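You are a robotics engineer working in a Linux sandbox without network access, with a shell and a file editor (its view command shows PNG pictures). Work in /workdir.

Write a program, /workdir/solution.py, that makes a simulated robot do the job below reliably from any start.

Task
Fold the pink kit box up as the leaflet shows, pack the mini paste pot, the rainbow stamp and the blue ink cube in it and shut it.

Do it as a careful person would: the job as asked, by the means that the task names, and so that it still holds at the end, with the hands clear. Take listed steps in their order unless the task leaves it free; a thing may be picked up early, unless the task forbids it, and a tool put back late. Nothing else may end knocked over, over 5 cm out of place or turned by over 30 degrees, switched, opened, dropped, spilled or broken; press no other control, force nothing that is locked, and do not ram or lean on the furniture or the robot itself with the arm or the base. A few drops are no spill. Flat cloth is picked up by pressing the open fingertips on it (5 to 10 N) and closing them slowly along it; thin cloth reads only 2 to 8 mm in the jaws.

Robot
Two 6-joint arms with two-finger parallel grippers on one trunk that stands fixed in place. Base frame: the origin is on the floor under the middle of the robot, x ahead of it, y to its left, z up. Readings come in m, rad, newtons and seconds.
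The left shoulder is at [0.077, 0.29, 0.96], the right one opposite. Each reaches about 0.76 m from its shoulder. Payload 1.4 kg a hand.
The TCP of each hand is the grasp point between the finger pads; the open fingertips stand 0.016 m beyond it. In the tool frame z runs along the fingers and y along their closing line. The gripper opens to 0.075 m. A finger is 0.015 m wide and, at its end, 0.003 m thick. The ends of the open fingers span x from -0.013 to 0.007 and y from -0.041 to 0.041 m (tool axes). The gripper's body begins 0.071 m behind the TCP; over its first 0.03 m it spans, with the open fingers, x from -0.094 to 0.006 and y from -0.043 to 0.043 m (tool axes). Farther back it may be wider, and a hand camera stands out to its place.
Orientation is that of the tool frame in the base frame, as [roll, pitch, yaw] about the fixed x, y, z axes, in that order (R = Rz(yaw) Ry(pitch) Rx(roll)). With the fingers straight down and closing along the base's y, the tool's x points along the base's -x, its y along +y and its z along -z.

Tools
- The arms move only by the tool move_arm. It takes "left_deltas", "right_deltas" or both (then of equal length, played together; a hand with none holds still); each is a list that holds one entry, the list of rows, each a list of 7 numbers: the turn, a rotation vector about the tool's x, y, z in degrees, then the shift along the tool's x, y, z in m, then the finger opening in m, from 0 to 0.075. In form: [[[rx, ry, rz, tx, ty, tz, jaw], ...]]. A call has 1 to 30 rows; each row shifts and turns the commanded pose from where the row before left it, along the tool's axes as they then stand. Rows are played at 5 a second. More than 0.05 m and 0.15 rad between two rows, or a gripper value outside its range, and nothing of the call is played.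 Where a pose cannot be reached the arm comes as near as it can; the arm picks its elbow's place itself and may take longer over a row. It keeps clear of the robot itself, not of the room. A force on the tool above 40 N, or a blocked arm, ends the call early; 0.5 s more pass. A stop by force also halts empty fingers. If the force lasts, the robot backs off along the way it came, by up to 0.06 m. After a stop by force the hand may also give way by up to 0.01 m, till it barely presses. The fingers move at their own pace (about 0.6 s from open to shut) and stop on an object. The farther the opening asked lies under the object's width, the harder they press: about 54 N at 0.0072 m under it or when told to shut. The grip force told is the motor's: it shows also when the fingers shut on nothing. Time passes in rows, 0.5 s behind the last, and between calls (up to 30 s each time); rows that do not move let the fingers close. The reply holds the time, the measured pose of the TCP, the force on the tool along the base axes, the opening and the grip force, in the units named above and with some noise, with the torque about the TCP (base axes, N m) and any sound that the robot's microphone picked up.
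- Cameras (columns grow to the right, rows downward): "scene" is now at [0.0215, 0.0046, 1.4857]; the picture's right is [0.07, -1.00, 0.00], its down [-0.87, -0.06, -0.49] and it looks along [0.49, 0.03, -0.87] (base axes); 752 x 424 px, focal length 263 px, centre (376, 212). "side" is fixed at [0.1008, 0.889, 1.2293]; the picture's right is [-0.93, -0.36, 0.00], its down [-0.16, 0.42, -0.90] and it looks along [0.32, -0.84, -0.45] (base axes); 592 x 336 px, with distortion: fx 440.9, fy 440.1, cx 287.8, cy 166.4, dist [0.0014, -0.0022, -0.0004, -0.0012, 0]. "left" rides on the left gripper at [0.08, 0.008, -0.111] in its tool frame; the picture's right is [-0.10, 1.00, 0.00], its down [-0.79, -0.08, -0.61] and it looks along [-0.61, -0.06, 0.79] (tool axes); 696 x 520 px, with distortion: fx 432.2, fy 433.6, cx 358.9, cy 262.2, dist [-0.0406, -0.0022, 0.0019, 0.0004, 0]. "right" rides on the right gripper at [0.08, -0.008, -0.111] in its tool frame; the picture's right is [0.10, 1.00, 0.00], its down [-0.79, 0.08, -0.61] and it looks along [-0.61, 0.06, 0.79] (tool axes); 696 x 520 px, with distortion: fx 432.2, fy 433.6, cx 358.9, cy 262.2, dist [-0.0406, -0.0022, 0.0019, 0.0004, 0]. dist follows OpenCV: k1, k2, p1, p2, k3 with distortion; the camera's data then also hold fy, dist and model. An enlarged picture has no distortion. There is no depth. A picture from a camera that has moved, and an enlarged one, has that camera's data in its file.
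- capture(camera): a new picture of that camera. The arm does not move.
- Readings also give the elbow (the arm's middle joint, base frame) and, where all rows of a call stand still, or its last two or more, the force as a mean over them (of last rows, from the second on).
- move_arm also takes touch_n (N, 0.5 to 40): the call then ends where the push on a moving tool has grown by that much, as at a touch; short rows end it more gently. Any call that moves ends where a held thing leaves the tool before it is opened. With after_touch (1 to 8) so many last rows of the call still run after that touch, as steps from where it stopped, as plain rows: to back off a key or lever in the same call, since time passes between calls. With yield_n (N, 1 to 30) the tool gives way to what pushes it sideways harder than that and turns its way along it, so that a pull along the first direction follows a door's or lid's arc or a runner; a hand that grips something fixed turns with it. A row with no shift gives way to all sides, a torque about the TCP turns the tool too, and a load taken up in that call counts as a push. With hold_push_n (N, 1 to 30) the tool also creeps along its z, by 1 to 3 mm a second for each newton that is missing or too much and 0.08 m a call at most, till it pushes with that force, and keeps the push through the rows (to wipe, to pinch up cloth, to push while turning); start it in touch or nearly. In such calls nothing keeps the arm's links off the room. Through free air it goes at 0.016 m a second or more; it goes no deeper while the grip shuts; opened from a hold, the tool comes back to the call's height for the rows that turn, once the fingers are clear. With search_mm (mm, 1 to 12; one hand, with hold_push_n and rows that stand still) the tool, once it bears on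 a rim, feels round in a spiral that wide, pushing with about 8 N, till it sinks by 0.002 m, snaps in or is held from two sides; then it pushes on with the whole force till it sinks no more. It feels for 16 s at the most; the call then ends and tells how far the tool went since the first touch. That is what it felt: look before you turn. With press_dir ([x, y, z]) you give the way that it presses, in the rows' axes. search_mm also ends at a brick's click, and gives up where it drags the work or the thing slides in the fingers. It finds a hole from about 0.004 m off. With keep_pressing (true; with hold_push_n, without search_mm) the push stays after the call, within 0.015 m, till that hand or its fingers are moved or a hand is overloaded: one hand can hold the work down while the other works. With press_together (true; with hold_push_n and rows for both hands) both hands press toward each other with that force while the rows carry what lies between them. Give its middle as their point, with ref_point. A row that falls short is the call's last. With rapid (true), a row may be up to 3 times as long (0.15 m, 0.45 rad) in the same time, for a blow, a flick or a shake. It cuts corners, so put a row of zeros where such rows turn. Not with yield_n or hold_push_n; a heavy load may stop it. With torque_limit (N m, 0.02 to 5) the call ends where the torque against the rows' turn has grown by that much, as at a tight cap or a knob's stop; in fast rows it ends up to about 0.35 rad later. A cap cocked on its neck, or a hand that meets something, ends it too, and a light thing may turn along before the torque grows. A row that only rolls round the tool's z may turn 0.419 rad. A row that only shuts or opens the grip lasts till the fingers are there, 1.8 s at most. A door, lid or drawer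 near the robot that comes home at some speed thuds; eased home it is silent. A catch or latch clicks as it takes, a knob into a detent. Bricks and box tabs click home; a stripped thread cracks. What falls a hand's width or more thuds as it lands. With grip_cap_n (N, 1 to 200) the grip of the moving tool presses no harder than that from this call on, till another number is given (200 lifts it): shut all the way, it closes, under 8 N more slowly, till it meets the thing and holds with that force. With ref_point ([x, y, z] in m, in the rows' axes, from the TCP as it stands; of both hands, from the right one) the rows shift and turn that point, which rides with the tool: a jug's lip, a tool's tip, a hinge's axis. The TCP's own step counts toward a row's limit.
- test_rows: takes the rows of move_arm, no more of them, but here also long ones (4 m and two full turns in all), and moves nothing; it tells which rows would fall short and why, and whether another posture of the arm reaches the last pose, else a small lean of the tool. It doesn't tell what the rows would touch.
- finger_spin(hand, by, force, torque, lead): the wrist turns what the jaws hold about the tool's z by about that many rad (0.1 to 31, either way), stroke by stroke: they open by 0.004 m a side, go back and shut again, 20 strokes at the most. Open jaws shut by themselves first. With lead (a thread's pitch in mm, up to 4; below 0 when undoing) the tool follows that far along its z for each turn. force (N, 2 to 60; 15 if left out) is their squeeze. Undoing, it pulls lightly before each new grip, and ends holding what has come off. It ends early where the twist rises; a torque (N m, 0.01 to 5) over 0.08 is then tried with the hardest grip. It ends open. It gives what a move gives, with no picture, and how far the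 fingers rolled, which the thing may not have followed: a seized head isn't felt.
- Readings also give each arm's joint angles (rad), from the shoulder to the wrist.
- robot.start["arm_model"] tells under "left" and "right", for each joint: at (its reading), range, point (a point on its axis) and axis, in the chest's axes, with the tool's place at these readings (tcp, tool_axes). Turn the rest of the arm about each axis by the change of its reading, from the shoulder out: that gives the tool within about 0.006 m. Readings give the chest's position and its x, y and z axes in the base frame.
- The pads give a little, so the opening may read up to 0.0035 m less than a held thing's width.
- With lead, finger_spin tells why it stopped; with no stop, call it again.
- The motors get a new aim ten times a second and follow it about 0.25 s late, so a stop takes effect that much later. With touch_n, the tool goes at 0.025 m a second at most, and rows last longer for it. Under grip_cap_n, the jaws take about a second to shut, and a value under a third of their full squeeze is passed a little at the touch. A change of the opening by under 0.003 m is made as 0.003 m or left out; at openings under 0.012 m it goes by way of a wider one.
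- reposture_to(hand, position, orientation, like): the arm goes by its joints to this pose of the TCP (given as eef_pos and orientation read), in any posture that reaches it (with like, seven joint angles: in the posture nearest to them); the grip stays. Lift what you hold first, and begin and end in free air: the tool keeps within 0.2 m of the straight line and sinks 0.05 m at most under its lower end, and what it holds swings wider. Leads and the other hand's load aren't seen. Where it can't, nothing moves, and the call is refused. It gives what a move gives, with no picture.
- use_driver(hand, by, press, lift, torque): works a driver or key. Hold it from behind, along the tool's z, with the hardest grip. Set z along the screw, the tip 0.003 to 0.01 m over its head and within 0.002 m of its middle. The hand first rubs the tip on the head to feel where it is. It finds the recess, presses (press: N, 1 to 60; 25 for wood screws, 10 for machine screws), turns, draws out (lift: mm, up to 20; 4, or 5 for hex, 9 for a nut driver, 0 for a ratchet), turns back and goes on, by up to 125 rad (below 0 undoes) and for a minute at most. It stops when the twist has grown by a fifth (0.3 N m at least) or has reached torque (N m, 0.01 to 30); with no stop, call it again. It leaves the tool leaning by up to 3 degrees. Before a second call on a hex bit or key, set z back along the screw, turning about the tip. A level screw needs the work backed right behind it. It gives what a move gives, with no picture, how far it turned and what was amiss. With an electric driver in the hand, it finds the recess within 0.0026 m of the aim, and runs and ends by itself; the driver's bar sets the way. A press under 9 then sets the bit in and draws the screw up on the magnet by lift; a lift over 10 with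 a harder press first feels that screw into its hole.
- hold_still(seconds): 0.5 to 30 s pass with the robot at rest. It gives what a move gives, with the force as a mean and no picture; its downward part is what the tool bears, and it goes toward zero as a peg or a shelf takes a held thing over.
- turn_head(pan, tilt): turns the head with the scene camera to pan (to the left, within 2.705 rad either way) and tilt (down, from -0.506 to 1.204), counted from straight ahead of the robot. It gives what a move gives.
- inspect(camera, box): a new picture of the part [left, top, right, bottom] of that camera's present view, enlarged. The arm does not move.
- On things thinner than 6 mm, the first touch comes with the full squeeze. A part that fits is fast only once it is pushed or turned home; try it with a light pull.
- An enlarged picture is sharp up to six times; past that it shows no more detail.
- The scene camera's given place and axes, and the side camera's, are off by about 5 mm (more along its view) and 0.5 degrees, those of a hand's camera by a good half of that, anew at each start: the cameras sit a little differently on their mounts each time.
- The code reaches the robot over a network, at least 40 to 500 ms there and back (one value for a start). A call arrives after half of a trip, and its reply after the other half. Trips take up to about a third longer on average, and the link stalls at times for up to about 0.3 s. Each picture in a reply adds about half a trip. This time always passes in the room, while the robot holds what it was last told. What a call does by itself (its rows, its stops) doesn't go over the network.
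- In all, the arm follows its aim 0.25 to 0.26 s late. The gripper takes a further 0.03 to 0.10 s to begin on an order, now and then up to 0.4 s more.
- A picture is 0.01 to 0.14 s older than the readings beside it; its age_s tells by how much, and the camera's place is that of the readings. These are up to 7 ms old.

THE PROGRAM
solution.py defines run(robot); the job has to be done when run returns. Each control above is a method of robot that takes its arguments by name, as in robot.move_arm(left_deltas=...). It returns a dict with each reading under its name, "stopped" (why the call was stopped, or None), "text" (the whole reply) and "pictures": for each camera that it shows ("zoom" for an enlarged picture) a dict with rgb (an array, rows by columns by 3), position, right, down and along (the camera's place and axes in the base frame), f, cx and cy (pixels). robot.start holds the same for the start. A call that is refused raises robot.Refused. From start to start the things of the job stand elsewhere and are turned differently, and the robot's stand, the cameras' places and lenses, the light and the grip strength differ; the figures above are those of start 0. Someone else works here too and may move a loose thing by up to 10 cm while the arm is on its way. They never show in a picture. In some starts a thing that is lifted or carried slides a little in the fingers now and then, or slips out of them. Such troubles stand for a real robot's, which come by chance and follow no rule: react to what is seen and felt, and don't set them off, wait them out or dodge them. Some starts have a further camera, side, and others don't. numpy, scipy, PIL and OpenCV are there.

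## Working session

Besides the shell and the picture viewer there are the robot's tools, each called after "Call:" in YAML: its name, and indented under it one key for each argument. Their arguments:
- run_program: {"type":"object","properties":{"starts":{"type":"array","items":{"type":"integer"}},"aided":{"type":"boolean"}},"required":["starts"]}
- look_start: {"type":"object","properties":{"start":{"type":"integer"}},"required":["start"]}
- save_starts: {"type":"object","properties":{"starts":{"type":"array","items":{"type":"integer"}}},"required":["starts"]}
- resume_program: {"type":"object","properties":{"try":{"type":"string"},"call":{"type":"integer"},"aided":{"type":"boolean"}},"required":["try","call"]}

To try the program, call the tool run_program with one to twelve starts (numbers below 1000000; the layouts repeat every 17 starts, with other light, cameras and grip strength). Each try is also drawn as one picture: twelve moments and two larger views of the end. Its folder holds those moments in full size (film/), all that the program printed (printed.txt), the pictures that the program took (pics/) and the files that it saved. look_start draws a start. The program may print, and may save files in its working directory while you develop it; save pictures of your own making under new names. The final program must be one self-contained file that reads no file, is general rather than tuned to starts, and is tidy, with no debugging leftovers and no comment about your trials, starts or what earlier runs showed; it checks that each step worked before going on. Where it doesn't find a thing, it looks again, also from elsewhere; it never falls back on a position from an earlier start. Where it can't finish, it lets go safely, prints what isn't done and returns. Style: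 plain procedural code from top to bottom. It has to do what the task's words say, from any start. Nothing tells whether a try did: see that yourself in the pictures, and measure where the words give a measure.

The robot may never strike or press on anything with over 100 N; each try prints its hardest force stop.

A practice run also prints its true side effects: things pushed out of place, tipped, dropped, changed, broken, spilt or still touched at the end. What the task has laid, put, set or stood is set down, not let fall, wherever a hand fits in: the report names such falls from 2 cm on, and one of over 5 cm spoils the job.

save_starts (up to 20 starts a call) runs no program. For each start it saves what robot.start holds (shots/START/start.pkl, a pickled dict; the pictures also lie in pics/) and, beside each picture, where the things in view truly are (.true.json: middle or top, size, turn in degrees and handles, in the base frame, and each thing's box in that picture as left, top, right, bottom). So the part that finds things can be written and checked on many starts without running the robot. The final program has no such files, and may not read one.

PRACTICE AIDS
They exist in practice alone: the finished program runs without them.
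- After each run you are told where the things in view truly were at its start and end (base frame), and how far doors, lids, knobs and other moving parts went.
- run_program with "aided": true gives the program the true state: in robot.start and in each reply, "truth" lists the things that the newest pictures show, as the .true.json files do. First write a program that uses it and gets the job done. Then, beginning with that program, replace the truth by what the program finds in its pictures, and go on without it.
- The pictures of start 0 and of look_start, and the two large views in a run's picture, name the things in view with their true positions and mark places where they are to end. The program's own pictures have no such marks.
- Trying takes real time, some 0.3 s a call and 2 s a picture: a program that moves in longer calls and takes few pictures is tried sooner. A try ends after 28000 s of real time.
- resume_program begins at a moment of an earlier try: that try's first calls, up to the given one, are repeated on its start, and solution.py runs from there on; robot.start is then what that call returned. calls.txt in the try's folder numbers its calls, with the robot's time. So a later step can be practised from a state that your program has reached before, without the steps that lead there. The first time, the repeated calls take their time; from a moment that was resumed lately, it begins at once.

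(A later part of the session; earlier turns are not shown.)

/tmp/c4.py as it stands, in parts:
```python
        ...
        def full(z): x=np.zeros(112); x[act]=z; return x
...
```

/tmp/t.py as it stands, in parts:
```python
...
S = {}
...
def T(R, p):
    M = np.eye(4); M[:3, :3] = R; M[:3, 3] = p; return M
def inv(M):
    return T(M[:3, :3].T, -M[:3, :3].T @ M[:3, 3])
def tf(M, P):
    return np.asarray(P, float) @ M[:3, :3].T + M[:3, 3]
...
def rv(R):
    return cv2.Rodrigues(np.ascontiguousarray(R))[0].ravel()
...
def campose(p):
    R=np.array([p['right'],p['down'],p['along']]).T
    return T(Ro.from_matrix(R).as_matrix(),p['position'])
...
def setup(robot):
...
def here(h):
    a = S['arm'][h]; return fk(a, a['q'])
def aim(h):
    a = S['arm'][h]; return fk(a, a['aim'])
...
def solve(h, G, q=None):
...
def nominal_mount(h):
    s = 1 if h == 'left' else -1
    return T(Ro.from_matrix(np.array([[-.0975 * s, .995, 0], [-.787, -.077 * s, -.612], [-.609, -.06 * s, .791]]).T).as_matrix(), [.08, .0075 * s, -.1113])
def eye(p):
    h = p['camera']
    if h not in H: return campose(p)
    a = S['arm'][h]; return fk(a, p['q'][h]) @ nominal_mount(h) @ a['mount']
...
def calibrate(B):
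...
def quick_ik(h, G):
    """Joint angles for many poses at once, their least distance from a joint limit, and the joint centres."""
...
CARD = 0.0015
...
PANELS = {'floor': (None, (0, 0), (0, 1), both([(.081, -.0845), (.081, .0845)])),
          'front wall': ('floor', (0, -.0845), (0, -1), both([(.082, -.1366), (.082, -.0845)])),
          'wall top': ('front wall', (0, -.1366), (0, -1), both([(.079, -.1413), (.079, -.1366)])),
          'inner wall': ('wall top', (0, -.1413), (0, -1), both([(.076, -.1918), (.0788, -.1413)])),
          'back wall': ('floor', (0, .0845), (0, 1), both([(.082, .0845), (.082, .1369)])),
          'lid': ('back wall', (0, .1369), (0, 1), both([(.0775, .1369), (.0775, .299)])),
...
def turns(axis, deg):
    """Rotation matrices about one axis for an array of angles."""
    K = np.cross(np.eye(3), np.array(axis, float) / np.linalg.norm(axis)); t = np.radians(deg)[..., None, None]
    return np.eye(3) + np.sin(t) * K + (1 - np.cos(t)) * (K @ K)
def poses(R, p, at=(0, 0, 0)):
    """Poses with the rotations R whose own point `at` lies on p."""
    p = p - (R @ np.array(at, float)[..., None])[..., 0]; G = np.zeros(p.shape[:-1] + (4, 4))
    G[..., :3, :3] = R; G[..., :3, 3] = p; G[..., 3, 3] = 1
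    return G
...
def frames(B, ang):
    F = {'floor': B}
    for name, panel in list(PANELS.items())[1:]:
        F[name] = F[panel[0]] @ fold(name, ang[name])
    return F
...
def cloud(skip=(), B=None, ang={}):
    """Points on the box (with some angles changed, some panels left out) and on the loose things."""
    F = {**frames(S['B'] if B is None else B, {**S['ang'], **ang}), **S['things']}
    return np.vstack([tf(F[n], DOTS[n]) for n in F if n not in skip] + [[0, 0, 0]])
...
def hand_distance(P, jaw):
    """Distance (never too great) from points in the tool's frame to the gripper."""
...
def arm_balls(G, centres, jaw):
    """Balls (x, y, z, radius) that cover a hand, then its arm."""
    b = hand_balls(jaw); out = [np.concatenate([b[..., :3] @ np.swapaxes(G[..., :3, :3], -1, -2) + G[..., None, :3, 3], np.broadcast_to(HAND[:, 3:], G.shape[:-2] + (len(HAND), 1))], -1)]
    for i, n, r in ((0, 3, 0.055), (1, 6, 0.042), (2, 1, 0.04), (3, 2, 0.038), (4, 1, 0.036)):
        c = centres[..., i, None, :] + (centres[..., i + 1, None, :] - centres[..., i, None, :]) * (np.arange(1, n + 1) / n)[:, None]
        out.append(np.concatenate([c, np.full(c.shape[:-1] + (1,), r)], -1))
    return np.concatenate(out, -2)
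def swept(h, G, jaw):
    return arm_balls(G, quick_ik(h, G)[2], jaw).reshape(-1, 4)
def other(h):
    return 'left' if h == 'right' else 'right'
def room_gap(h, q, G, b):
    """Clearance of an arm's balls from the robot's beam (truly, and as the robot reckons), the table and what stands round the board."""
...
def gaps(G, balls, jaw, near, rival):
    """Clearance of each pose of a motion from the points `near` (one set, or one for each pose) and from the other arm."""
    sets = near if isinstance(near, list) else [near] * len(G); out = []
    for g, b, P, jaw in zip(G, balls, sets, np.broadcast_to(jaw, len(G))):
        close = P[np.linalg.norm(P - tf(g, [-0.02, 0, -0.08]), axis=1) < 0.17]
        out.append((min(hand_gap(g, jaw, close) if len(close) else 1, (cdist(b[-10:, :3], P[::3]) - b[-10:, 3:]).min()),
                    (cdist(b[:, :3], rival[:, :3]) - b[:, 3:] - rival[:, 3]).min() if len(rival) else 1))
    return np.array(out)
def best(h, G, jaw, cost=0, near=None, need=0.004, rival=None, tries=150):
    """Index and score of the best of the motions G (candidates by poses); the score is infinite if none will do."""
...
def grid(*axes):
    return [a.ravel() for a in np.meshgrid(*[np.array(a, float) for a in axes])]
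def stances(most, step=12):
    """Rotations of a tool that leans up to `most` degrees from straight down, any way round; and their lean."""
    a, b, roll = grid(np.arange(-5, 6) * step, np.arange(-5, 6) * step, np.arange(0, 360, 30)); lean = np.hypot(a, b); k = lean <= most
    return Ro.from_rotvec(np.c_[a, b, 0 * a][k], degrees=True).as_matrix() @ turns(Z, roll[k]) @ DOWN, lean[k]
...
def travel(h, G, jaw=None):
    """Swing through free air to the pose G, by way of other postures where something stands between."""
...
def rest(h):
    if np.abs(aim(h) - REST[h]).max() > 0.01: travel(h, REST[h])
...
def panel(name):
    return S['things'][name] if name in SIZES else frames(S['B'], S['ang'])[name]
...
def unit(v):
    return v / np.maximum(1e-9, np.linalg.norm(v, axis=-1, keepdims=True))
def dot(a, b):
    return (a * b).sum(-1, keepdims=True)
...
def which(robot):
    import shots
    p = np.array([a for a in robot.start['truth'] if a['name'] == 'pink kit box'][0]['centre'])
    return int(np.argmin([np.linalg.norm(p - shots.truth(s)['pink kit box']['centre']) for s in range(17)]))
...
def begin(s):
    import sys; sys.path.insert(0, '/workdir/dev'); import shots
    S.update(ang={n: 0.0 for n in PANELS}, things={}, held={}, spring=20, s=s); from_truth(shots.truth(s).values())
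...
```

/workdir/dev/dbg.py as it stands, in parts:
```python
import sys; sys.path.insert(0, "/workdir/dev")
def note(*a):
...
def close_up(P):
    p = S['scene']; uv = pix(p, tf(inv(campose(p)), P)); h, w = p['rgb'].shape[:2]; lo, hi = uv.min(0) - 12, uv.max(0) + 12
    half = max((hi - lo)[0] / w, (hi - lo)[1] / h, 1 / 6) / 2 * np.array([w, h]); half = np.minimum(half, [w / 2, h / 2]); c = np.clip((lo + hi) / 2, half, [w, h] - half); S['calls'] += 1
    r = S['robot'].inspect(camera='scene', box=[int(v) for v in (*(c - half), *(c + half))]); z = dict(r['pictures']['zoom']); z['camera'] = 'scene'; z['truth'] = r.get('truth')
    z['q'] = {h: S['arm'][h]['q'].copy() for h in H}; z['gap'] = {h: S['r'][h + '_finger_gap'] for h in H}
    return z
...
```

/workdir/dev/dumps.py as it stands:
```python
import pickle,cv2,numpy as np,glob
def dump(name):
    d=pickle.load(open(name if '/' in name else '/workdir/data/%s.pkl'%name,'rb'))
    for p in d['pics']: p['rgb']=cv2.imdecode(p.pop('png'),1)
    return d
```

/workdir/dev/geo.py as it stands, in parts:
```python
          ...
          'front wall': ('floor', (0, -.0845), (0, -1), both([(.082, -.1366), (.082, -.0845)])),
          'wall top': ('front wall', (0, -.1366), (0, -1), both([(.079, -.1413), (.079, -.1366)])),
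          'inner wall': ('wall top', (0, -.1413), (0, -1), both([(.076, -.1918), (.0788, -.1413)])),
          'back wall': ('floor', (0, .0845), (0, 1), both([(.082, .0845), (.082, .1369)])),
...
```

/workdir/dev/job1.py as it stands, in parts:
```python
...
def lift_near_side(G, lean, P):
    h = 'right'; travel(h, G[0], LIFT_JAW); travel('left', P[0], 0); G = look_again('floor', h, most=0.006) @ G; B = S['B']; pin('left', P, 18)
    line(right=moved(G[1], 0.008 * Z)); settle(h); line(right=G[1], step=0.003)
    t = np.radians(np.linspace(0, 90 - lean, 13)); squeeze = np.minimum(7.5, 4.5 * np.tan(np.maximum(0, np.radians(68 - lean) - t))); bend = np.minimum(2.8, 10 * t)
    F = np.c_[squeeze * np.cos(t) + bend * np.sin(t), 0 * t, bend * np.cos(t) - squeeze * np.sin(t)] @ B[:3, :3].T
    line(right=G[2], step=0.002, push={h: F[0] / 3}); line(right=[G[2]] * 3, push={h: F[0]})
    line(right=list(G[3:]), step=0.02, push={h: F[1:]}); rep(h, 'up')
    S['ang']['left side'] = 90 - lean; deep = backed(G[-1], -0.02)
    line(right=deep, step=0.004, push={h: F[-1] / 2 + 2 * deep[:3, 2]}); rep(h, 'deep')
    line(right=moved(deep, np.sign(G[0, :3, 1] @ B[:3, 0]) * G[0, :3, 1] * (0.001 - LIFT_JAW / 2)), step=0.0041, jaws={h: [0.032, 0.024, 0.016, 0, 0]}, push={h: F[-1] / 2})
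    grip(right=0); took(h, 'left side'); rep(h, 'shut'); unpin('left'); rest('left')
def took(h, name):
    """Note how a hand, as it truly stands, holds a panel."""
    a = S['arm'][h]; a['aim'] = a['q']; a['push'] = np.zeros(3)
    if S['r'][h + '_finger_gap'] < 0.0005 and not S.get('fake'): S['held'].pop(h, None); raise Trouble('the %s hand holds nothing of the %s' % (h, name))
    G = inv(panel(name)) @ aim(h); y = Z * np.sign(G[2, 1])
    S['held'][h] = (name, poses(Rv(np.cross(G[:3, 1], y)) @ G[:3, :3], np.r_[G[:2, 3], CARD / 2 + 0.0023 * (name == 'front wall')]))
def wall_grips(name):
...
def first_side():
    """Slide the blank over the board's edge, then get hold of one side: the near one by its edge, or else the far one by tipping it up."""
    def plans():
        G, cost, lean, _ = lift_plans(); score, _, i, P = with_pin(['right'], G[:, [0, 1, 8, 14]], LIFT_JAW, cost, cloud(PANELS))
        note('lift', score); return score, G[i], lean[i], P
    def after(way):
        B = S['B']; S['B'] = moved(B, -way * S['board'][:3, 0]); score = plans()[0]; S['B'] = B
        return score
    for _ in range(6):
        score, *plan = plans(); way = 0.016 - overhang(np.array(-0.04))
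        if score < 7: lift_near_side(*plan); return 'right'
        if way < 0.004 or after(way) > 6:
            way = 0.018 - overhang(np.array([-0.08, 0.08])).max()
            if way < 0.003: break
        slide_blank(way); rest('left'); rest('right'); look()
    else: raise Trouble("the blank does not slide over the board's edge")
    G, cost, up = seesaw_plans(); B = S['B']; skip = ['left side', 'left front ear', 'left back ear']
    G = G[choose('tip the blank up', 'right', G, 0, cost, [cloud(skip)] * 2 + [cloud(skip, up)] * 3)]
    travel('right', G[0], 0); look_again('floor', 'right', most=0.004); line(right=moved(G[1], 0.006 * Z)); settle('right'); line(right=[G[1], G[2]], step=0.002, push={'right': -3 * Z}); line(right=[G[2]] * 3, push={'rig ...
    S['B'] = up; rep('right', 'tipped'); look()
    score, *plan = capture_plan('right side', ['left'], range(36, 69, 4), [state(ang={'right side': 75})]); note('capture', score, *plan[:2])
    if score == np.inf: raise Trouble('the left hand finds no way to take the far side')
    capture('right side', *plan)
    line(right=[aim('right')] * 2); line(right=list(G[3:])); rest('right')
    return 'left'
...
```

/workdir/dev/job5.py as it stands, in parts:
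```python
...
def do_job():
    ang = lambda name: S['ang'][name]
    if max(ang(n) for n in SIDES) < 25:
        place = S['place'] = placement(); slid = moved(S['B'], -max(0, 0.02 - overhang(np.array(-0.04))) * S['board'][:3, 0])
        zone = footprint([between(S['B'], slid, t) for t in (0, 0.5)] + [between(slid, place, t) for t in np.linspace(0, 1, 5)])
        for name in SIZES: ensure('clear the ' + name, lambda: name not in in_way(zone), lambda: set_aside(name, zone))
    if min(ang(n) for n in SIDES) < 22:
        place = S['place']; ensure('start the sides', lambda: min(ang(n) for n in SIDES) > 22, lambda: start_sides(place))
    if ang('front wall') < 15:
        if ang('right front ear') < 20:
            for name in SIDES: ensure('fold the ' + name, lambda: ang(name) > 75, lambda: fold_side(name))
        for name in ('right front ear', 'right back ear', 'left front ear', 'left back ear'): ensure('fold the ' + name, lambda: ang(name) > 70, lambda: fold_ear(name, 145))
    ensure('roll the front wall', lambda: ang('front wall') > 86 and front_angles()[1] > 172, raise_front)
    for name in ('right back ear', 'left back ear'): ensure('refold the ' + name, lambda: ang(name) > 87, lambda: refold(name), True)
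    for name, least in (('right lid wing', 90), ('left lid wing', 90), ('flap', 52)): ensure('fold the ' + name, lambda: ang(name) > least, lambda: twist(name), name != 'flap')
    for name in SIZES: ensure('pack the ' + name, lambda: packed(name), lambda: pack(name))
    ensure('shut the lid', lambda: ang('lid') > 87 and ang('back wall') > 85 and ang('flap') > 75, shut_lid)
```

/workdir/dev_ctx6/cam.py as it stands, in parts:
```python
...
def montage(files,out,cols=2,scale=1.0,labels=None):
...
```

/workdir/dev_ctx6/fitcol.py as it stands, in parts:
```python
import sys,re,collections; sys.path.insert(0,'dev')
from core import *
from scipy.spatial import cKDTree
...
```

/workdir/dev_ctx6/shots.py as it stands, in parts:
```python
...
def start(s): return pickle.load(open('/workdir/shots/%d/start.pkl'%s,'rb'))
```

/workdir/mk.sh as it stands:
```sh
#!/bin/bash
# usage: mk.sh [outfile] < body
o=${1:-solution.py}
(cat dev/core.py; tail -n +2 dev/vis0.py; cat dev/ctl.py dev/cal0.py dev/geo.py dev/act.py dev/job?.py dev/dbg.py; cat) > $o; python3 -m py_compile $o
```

View /tmp/a.png

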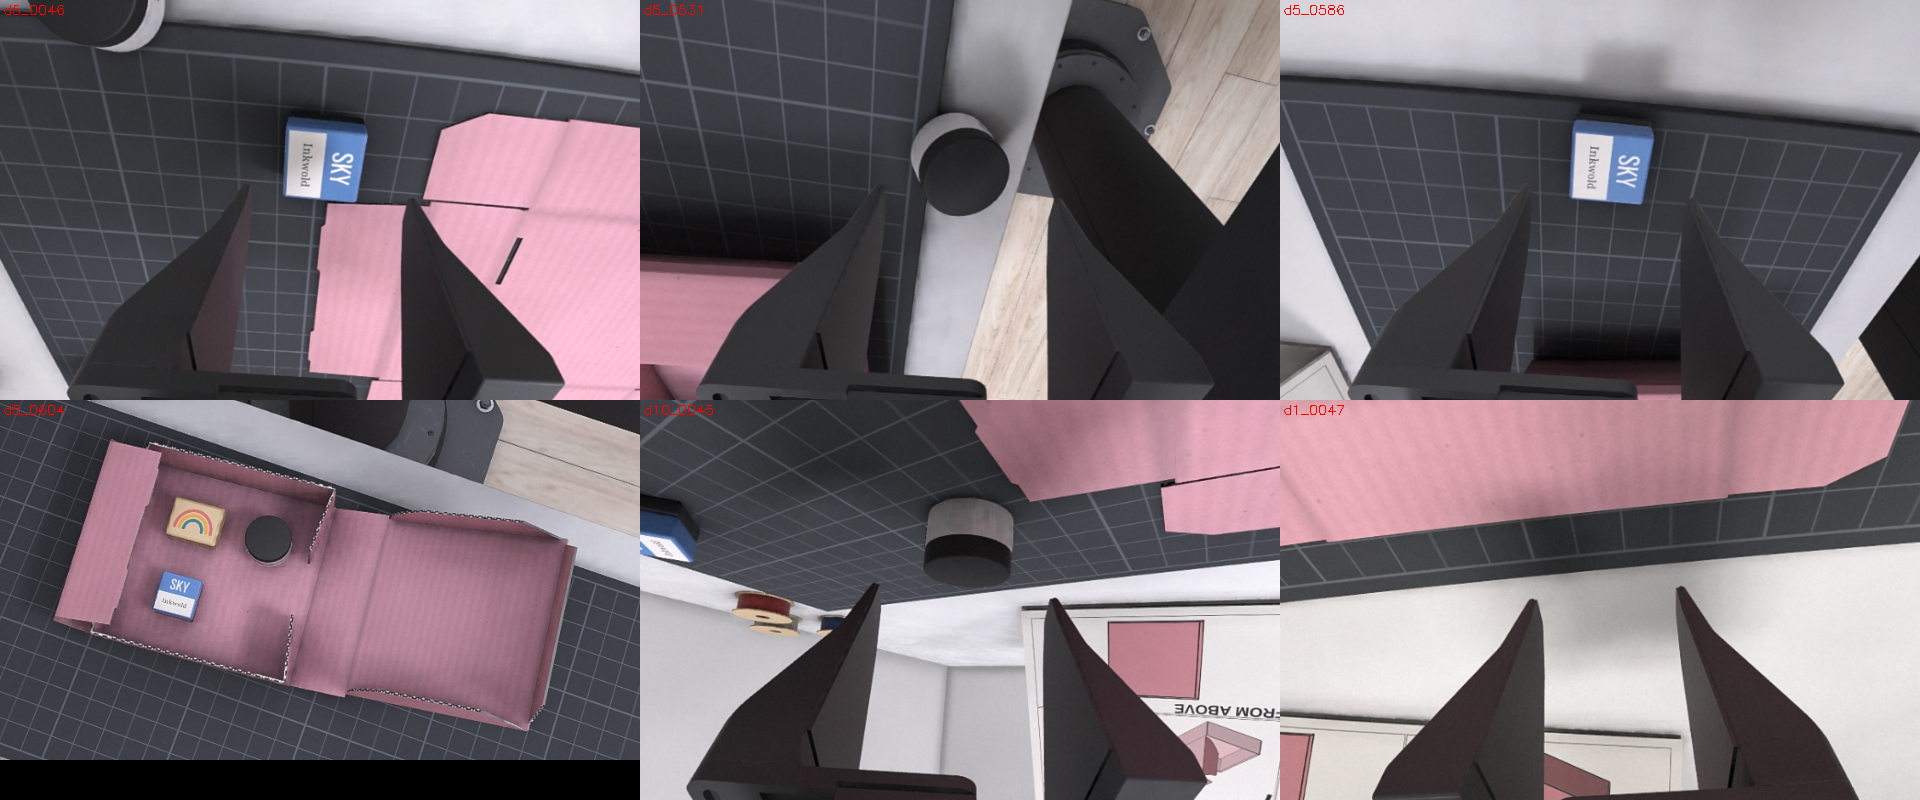

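```bash
cd /workdir
cat > dev/see.py <<'E'
# ---- seeing the box ---------------------------------------------------------------------
HINGES = list(PANELS)[1:]
STEP = 7
def border(name):
    """Points along a panel's free edges and its own crease, and the way out from each."""
    c = np.array(PANELS[name][3]); P, out = [], []
    for a, b in zip(c, np.roll(c, 1, 0)):
        t = np.arange(0.003, np.linalg.norm(b - a) - 0.002, 0.005); d = unit(b - a); n = np.array([d[1], -d[0]])
        P += list(a + t[:, None] * d); out += [n * np.sign(n @ (a - c.mean(0)))] * len(t)
    children = [np.float32(panel[3]) for panel in PANELS.values() if panel[0] == name]
    k = [all(cv2.pointPolygonTest(child, tuple(p), True) < -0.001 for child in children) for p in P]; P, out = np.array(P)[k], np.array(out)[k]
    P[:, 1] -= 0.002 * (P[:, 1] < -0.191) * (np.abs(np.abs(P[:, 0]) - 0.0452) < 0.017)
    return np.c_[P, np.full(len(P), CARD / 2)], np.c_[out, np.zeros(len(P))]
BORDERS = {name: border(name) for name in HINGES}
CORNERS = {name: np.array([(*c, CARD / 2) for c in panel[3]]) for name, panel in PANELS.items()}
def apply(M, P):
    """Points under one pose or under many."""
    return P @ np.swapaxes(M[..., :3, :3], -1, -2) + M[..., None, :3, 3]
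def pixels(v, P):
    return P[..., :2] / np.maximum(P[..., 2:], 0.02) * v['f'] + v['centre']
def sample(image, uv):
    """A picture's values at many places; zero outside it."""
    n = uv[..., 0].size; flat = np.zeros((n // 1024 * 1024 + 1024, 2), np.float32); flat[:n] = uv.reshape(-1, 2)
    return cv2.remap(image, flat.reshape(-1, 1024, 2), None, cv2.INTER_LINEAR).reshape(len(flat), -1)[:n].reshape(uv.shape[:-1] + image.shape[2:])
def robot_hides(M, rays):
    """Which rays of the camera at M may meet a hand, an arm or the beam."""
    rays = rays @ M[:3, :3].T; hands = [(inv(here(h)), S['r'][h + '_finger_gap']) for h in H]
    balls = np.vstack([swept(h, here(h), 0)[-13:] for h in H]); t = np.full(len(rays), 0.04); hit = np.zeros(len(rays), bool); live = np.arange(len(rays))
    for _ in range(24):
        P = M[:3, 3] + t[live, None] * rays[live]; beam = np.linalg.norm(np.maximum(0, [P[:, 0] - 0.15, P[:, 2] - 0.85, 0.8 - P[:, 2]]), axis=0)
        d = np.minimum.reduce([hand_distance(tf(G, P), jaw) for G, jaw in hands] + [(cdist(P, balls[:, :3]) - balls[:, 3]).min(1) - 0.004, beam - 0.008])
        met = d < 0.001 + 0.005 * t[live]; hit[live[met]] = True; t[live] += d; live = live[~met & (P[:, 2] > 0.72)]
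    return hit
def prepare(picture, M):
    """A picture without distortion, taken from the pose M, with maps of what is pink, of its edges, and of what may be hidden."""
    f = picture['f']; K = np.array([[f, 0, picture['cx']], [0, picture.get('fy', f), picture['cy']], [0, 0, 1.]]); plain = K.copy(); plain[1, 1] = f
    rgb = cv2.undistort(picture['rgb'], K, np.array(picture.get('dist', [0.] * 5)), None, plain).astype(np.float32) * S['balance'][picture['camera']]
    rgb = cv2.GaussianBlur(rgb, (0, 0), 0.8); r, g, b = np.moveaxis(rgb, -1, 0); tint = (r + b) / 2 - g
    pink = ((tint > 0.085 * g + 4) & (r > b + 2) & (b > g) & (r > 62)).astype(np.uint8); inner = cv2.erode(cv2.morphologyEx(pink, cv2.MORPH_CLOSE, np.ones((7, 7))), np.ones((5, 5)))
    slope = lambda image: [cv2.Sobel(image, cv2.CV_32F, *d) / 8 for d in ((1, 0), (0, 1))]
    height, width = g.shape; u, w = np.meshgrid(np.arange(STEP // 2, width, STEP), np.arange(STEP // 2, height, STEP))
    rays = unit(np.stack([u - K[0, 2], w - K[1, 2], f + 0 * u], -1).reshape(-1, 3)); hidden = robot_hides(M, rays)
    for name, thing in S['things'].items(): hidden |= np.linalg.norm(np.cross(rays, tf(inv(M) @ thing, [0, 0, 0.012])), axis=1) < 0.031
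    free = cv2.erode(cv2.resize(1 - np.float32(hidden.reshape(u.shape)), None, None, STEP, STEP, cv2.INTER_NEAREST), np.ones((7, 7)), borderValue=0)
    down = rays @ M[:3, :3].T; reach = (M[2, 3] - S['board'][2, 3]) / np.maximum(1e-3, -down[:, 2]); ground = tf(inv(S['board']), M[:3, 3] + reach[:, None] * down)
    seen = pink[w, u].ravel() > 0; near = cv2.dilate(pink, np.ones((5, 5))); area = (np.minimum(reach, np.linalg.norm(M[:3, 3] - S['B'][:3, 3]) + 0.05) * 1000 * STEP / f) ** 2
    return dict(M=M, f=f, centre=K[:2, 2], rgb=rgb, camera=picture['camera'], free=free, rays=np.float32(10 * rays), pink=pink,
                worth=np.float32(area * np.where(seen, (ground[:, 0] < 0.19) & (np.abs(ground[:, 1]) < 0.42), -0.7 * ~hidden)),
                slopes=np.dstack([s * near / 6 for s in slope(tint)] + [s * inner / 0.03 for s in slope(np.log(g + 10))]))
def covered(F, P):
    """Which of the points the panels hide; the panels' poses F and the points are given in the camera's frame."""
    out = False; P = np.float32(np.swapaxes(P, -1, -2))
    for name, M in F.items():
        V = apply(M, CORNERS[name]); sides = np.cross(V, np.roll(V, 1, -2)); sides *= np.sign(dot(sides, V.mean(-2, keepdims=True)))
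        far = dot(M[..., :3, 2], V[..., 0, :]); planes = np.float32(np.concatenate([sides, (M[..., :3, 2] * np.sign(far))[..., None, :]], -2)); d = planes @ P
        out = out | ((d[..., :-1, :].min(-2) > 0) & (d[..., -1, :] > np.abs(far) + 0.0012))
    return out
def edges(v, F, names, offsets):
    """For the borders of these panels: where they show, the way across, whether they are in sight, and how much of an edge lies at each offset."""
    join = lambda parts: np.concatenate(np.broadcast_arrays(*parts) if len(parts) < 2 else [np.broadcast_to(p, np.broadcast_shapes(*[q.shape[:-2] for q in parts]) + p.shape[-2:]) for p in parts], -2)
    P = join([apply(F[n], BORDERS[n][0]) for n in names]); turned = lambda way: join([way(BORDERS[n][1]) @ np.swapaxes(F[n][..., :3, :3], -1, -2) for n in names])
    out, up = turned(lambda o: o), turned(lambda o: 0 * o + Z); across = unit(np.cross(np.cross(out, up), P)); across *= np.sign(dot(across, out))
    uv = pixels(v, P + across * np.abs(dot(across, up)) * CARD / 2); n = unit(across[..., :2])
    shown = ~covered(F, P) & (sample(v['free'], uv) > 0.5) & (P[..., 2] > 0.05)
    g = sample(v['slopes'], uv[..., None, :] + n[..., None, :] * offsets[:, None]); g = g[..., 0::2] * n[..., None, :1] + g[..., 1::2] * n[..., None, 1:]
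    return uv, n, shown, np.maximum(-g[..., 0], np.minimum(0.6 * np.abs(g[..., 1]), 0.9 + 0.05 * np.abs(g[..., 1])))
def agreement(views, B, ang, names=()):
    """How well states of the box explain the pictures, in square millimetres: by what is pink, and by the edges of the named panels."""
    total = 0; offsets = np.arange(-4.5, 5, 1.5)
    for v in views:
        F = frames(inv(v['M']) @ B, ang); total = total + covered(F, v['rays']) @ v['worth']
        if names:
            _, _, shown, strength = edges(v, F, names, offsets)
            total = total + 20 * (shown * ((np.minimum(1, strength) * np.exp(-offsets ** 2 / 40)).max(-1) - 0.4)).sum(-1)
    return total
def nudge(x):
    """Poses from rotation vectors and shifts."""
    return poses(Ro.from_rotvec(x[..., :3]).as_matrix(), x[..., 3:6])
def slide_to_fit(views, B, ang, most):
    """The place on the table where the box covers the pink best."""
    x, y, yaw = grid(*[[0, -1, 1]] * 3)
    for step in 0.002 * 2 ** np.arange(int(np.log2(most / 0.002)), -1, -1):
        for _ in range(8):
            C = poses(turns(Z, 300 * step * yaw) @ B[:3, :3], B[:3, 3] + step * np.c_[x, y, 0 * x]); i = (agreement(views, C, ang) - 15 * (x * x + y * y + yaw * yaw)).argmax(); B = C[i]
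            if i == 0: break
    return B
def below(name):
    return [name] + [n for child, panel in PANELS.items() if panel[0] == name for n in below(child)]
GROUPS = [(['back wall', 'lid'], 10), (['left side'], 4), (['right side'], 4), (['front wall', 'wall top', 'inner wall'], 18)] + [([n], 4) for n in HINGES if 'ear' in n or 'wing' in n or n == 'flap']
def scan_hinges(views, B, ang, expected, loose):
    """Try each hinge over its whole range; an angle far from the expected one needs good evidence."""
    ang = dict(ang)
    for group, step in GROUPS:
        if not set(group) & set(loose): continue
        most = 100 if len(group) > 1 else 125
        for axes in (lambda n: np.arange(0, most + 9, step), lambda n: ang[n] + np.arange(-2, 3) * step / 3)[:len(group)]:
            C = {n: np.r_[ang[n], expected[n], c] for n, c in zip(group, grid(*map(axes, group)))}
            doubt = sum(np.minimum(0.4 * (C[n] - expected[n]) ** 2, 120 + 2 * np.abs(C[n] - expected[n])) for n in group)
            i = (agreement(views, B, {**ang, **C}, below(group[0])) - doubt).argmax(); ang.update({n: C[n][i] for n in group})
    return ang
def fit_edges(views, B, ang, expected, spread, reaches):
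    """Fit the box's pose and angles, and each camera's pose, to the edges found within `reaches` pixels of where they should be.
    expected: pose and angles; spread: how far the pose, the angles and each camera may be off. The cameras' poses are changed in the views."""
    n = 6 + len(HINGES); D = inv(expected[0]) @ B; spread = np.maximum(1e-7, spread); home = [v['M'] for v in views]
    x = np.r_[rv(D[:3, :3]), D[:3, 3], np.radians([ang[k] - expected[1][k] for k in HINGES]), np.zeros(6 * len(views))]
    unpack = lambda x: (expected[0] @ nudge(x), {**ang, **{k: expected[1][k] + np.degrees(x[..., 6 + j]) for j, k in enumerate(HINGES)}})
    for reach in reaches:
        offsets = np.arange(-reach - 1, reach + 1.1, 0.5); J, miss, found = [], [], []
        for i, v in enumerate(views):
            own = np.r_[0:n, n + 6 * i:n + 6 * i + 6]; xs = x[own] + np.vstack([np.zeros(n + 6), 1e-5 * np.eye(n + 6)]); C, a = unpack(xs)
            F = frames(np.linalg.inv(home[i] @ nudge(xs[:, n:])) @ C, a); _, across, shown, g = edges(v, {k: M[0] for k, M in F.items()}, HINGES, offsets)
            uv = pixels(v, np.concatenate([apply(F[k], BORDERS[k][0]) for k in HINGES], 1))
            peak = (g[:, 2:-2] >= g[:, 1:-3]) & (g[:, 2:-2] >= g[:, 3:-1]); j = (peak * g[:, 2:-2] * np.exp(-(offsets[2:-2] / reach) ** 2)).argmax(1)
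            top = np.take_along_axis(g, j[:, None] + np.arange(5), 1); k = shown & (top[:, 2] > 0.45) & peak.any(1); w = np.maximum(1e-6, top - 0.5 * top[:, 2:3])
            rows = np.zeros((k.sum(), len(x))); rows[:, own] = ((uv[1:] - uv[0]) * across).sum(-1).T[k] / 1e-5
            J.append(rows); miss.append((offsets[j + 2] + w @ np.arange(-1, 1.1, 0.5) / w.sum(1))[k]); found.append((k, shown, np.minimum(1, top[k, 2]) ** 2))
        J, miss, sure = np.vstack(J), np.concatenate(miss), np.concatenate([f[2] for f in found]); d = 0 * x; scale = max(0.6, reach / 4)
        for _ in range(6):
            w = sure / (1 + ((miss - J @ d) / scale) ** 2) ** 2 / (2.5 * scale) ** 2; A = J.T @ (J * w[:, None]) + np.diag(spread ** -2)
            d = np.linalg.solve(A, J.T @ (w * miss) - x / spread ** 2)
        x = x + d
    for i, v in enumerate(views): v['M'] = home[i] @ nudge(x[n + 6 * i:]); v['matched'] = found[i][0].sum(); v['dbg'] = found[i]
    B, ang = unpack(x)
    return B, {k: float(a) for k, a in ang.items()}, np.linalg.inv(A), miss - J @ d
E
cat > dev/vt.py <<'E'
import sys; sys.path.insert(0,'/workdir/dev')
src=''.join(open('/workdir/dev/%s.py'%n).read().replace('from core import *','')+'\n' for n in 'core vis0 ctl cal0 geo act see job1 job2 job3 job4 job5 dbg'.split())
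exec(compile(src,'all','exec'))
import dumps, shots, cam, glob
def balance(rgb):
    p=rgb.reshape(-1,3).astype(float); k=(p.min(1)>110)&(p.max(1)<250)&(np.ptp(p,axis=1)<0.17*p[:,1]); w=np.median(p[k]/p[k,1:2],0); return np.float32(1/w)
def open_dump(name,scene=None):
    d=dumps.dump(name); s=int(name.split('/')[-1][1:].split('_')[0]); st=shots.start(s)
    S.update(arm=d['arm'],board=d['board'],B=d['prior'][0],ang=dict(d['prior'][1]),things=dict(d['prior'][2]),held=d['prior'][3],r={h+'_finger_gap':d['pics'][0]['gap'][h] for h in H})
    S['balance']={c:balance(st['pictures'][c]['rgb']) for c in ('scene',)+H}
    return d,[prepare(p,eye(p) if p['camera'] in H or scene is None else scene) for p in d['pics']]
def draw(v,B,ang,scale=1):
    im=np.ascontiguousarray(np.clip(v['rgb'],0,255).astype(np.uint8)[:,:,::-1]); h,w=im.shape[:2]; im[...,0][v['free'][:h,:w]<.5]=140 if v['free'].shape[0]>=h and v['free'].shape[1]>=w else 0
    uv,n,shown,g=edges(v,frames(inv(v['M'])@B,ang),HINGES,np.arange(-1,1.1,.5))
    for p,s,q in zip(uv,shown,g.max(1)):
        if s: cv2.circle(im,tuple(np.round(p*16).astype(int)),20,(0,255,0) if q>.45 else (0,0,255),-1,cv2.LINE_AA,4)
    return im
short=lambda n:''.join(w[0] for w in n.split())
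E
sed -i "s/h,w=im.shape\[:2\]; im\[...,0\].*$/h,w=im.shape[:2]; im[...,0][cv2.copyMakeBorder(v['free'],0,9,0,9,0)[:h,:w]<.5]=140/" dev/vt.py
cat > /tmp/t1.py <<'E'
exec(open('/workdir/dev/vt.py').read())
ims=[]
for name in ('d5_0042','d10_0041'):
    t=time.time(); d,vs=open_dump(name); print('prep',time.time()-t); B,ang,_=d['post']
    t=time.time(); B1=slide_to_fit(vs[:1],B,ang,0.016); print('slide',time.time()-t,(B1-B)[:3,3])
    v=vs[0]; v['M']=B@inv(B1)@v['M']; t=time.time()
    _,_,cov,e=fit_edges(vs[:1],B,ang,(B,ang),np.r_[np.zeros(20),[.01]*3,[.008]*3],(8,4,2,2)); print('fit',time.time()-t,len(e),np.median(abs(e)),(v['M']-campose(d['pics'][0]))[:3,3],np.sqrt(np.diag(cov))[-6:])
    t=time.time(); a=scan_hinges(vs,B,ang,ang,HINGES); print('scan',time.time()-t,{short(k):round(x) for k,x in a.items() if abs(x)>1})
    ims+=[draw(v,B,ang) for v in vs]
cam.montage(ims,'/tmp/a.png',3,.85,['']*9)
E
OMP_NUM_THREADS=1 python3 /tmp/t1.py
```

```text
prep 0.35607099533081055
slide 0.07469606399536133 [ 0.006 -0.002  0.   ]
fit 0.02055811882019043 588 0.44555238215499104 [-0.0057  0.0056 -0.013 ] [0.0049 0.0042 0.0012 0.0046 0.0051 0.001 ]
scan 0.7159855365753174 {'wt': -12, 'iw': 12, 'bw': 3, 'l': -3, 'f': 4, 'ls': 4, 'llw': 4, 'rs': 4, 'rbe': 8, 'rlw': 4}
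prep 0.32145118713378906
slide 0.08510422706604004 [0.002 0.01  0.   ]
fit 0.019989490509033203 508 0.6900359641496274 [-0.0014 -0.0097  0.0009] [0.0043 0.004  0.0013 0.0048 0.0052 0.0021]
scan 0.6406040191650391 {'fw': 6, 'wt': -12, 'iw': 6, 'bw': -3, 'l': 7, 'lfe': 8, 'lbe': 4, 'rs': 4}
```

View /tmp/a.png

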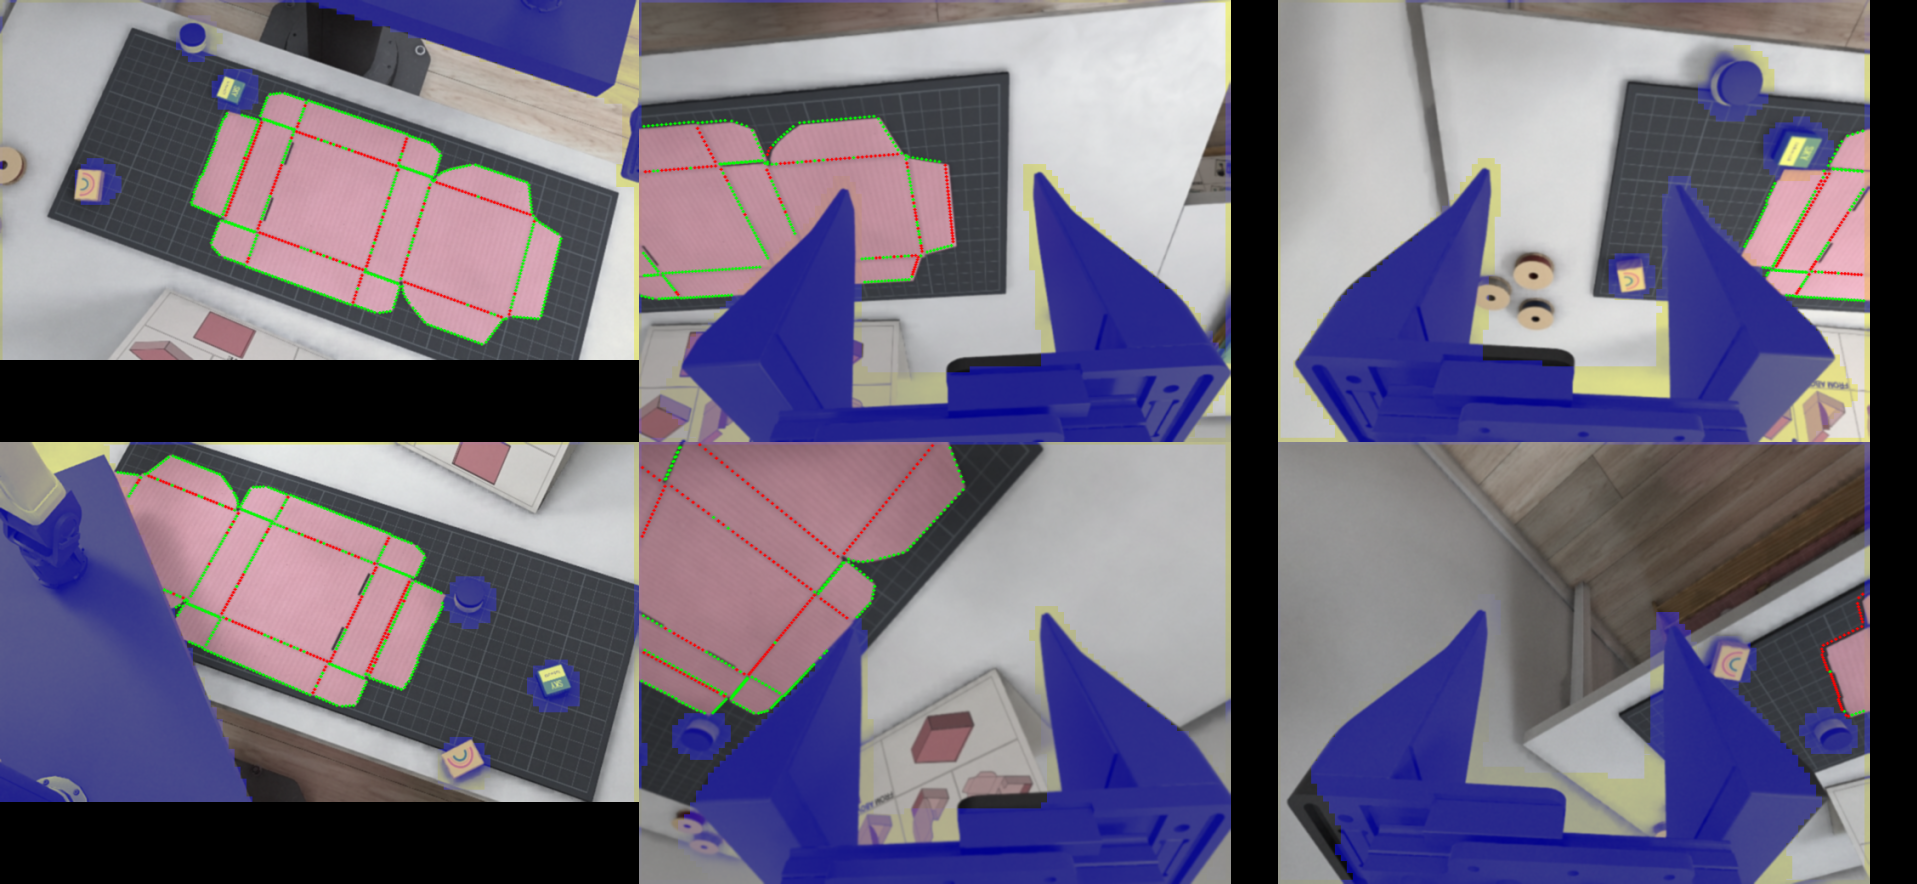

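```bash
cd /workdir && cat > /tmp/body.txt <<'E'
def run(robot):
    setup(robot); s = which(robot); sys.stdout = open('/workdir/data/log_%d.txt' % s, 'w', buffering=1); begin(s); S.update(calls=0, t0=time.time(), scene=dict(robot.start['pictures']['scene']))
    global snap
    data = []; old = snap
    def snap(h):
        p = old(h); o = {k: v for k, v in p.items() if k not in ('rgb', 'truth')}; o['png'] = cv2.imencode('.png', p['rgb'])[1]
        o.update(r={k: v for k, v in S['r'].items() if k not in ('pictures', 'truth', 'text')}, cmd=S['arm'][h]['cmd'].copy()); data.append(o); return p
    try:
        calibrate(S['B']); rest('left'); rest('right'); rng = np.random.default_rng(1); R, lean = stances(61)
        for h in H:
            C = nominal_mount(h); way = R @ unit(C[:3, :3] @ [0, -0.25, 1]); n = len(R)
            G = poses(R, tf(S['B'], np.c_[rng.uniform(-.03, .03, n), rng.uniform(-.12, .15, n), np.zeros(n)]) - rng.uniform(.2, .42, n)[:, None] * way, C[:3, 3])
            q, room, c = quick_ik(h, G); b = arm_balls(G, c, 0.075); rival = swept(other(h), aim(other(h)), 0.075)
            ok = np.flatnonzero((room > .1) & (way[:, 2] < -.6) & (room_gap(h, q, G, b) > .02) & (b[..., 2].min(1) > .785))
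            ok = [i for i in ok if gaps(G[i:i + 1], b[i:i + 1], .075, cloud(), rival).min() > .03]; pick = [ok[0]]
            while len(pick) < 22: pick.append(max(ok, key=lambda i: np.linalg.norm((q[i] - q[pick]) * [2, 2, 2, 1.5, 1.5, .7], axis=1).min()))
            while pick:
                i = min(pick, key=lambda i: np.abs(q[i] - S['arm'][h]['aim']).max()); pick.remove(i)
                try: travel(h, G[i], 0.075); snap(h)
                except Trouble as e: print(e)
            rest(h); snap(h)
    except Exception:
        import traceback; traceback.print_exc(file=sys.stdout)
    pickle.dump(dict(data=data, arm=S['arm'], B=S['B'], board=S['board'], things=S['things']), open('/workdir/data/cal_%d.pkl' % s, 'wb')); print(len(data))
E
./mk.sh < /tmp/body.txt
```

```text
(no output)
```

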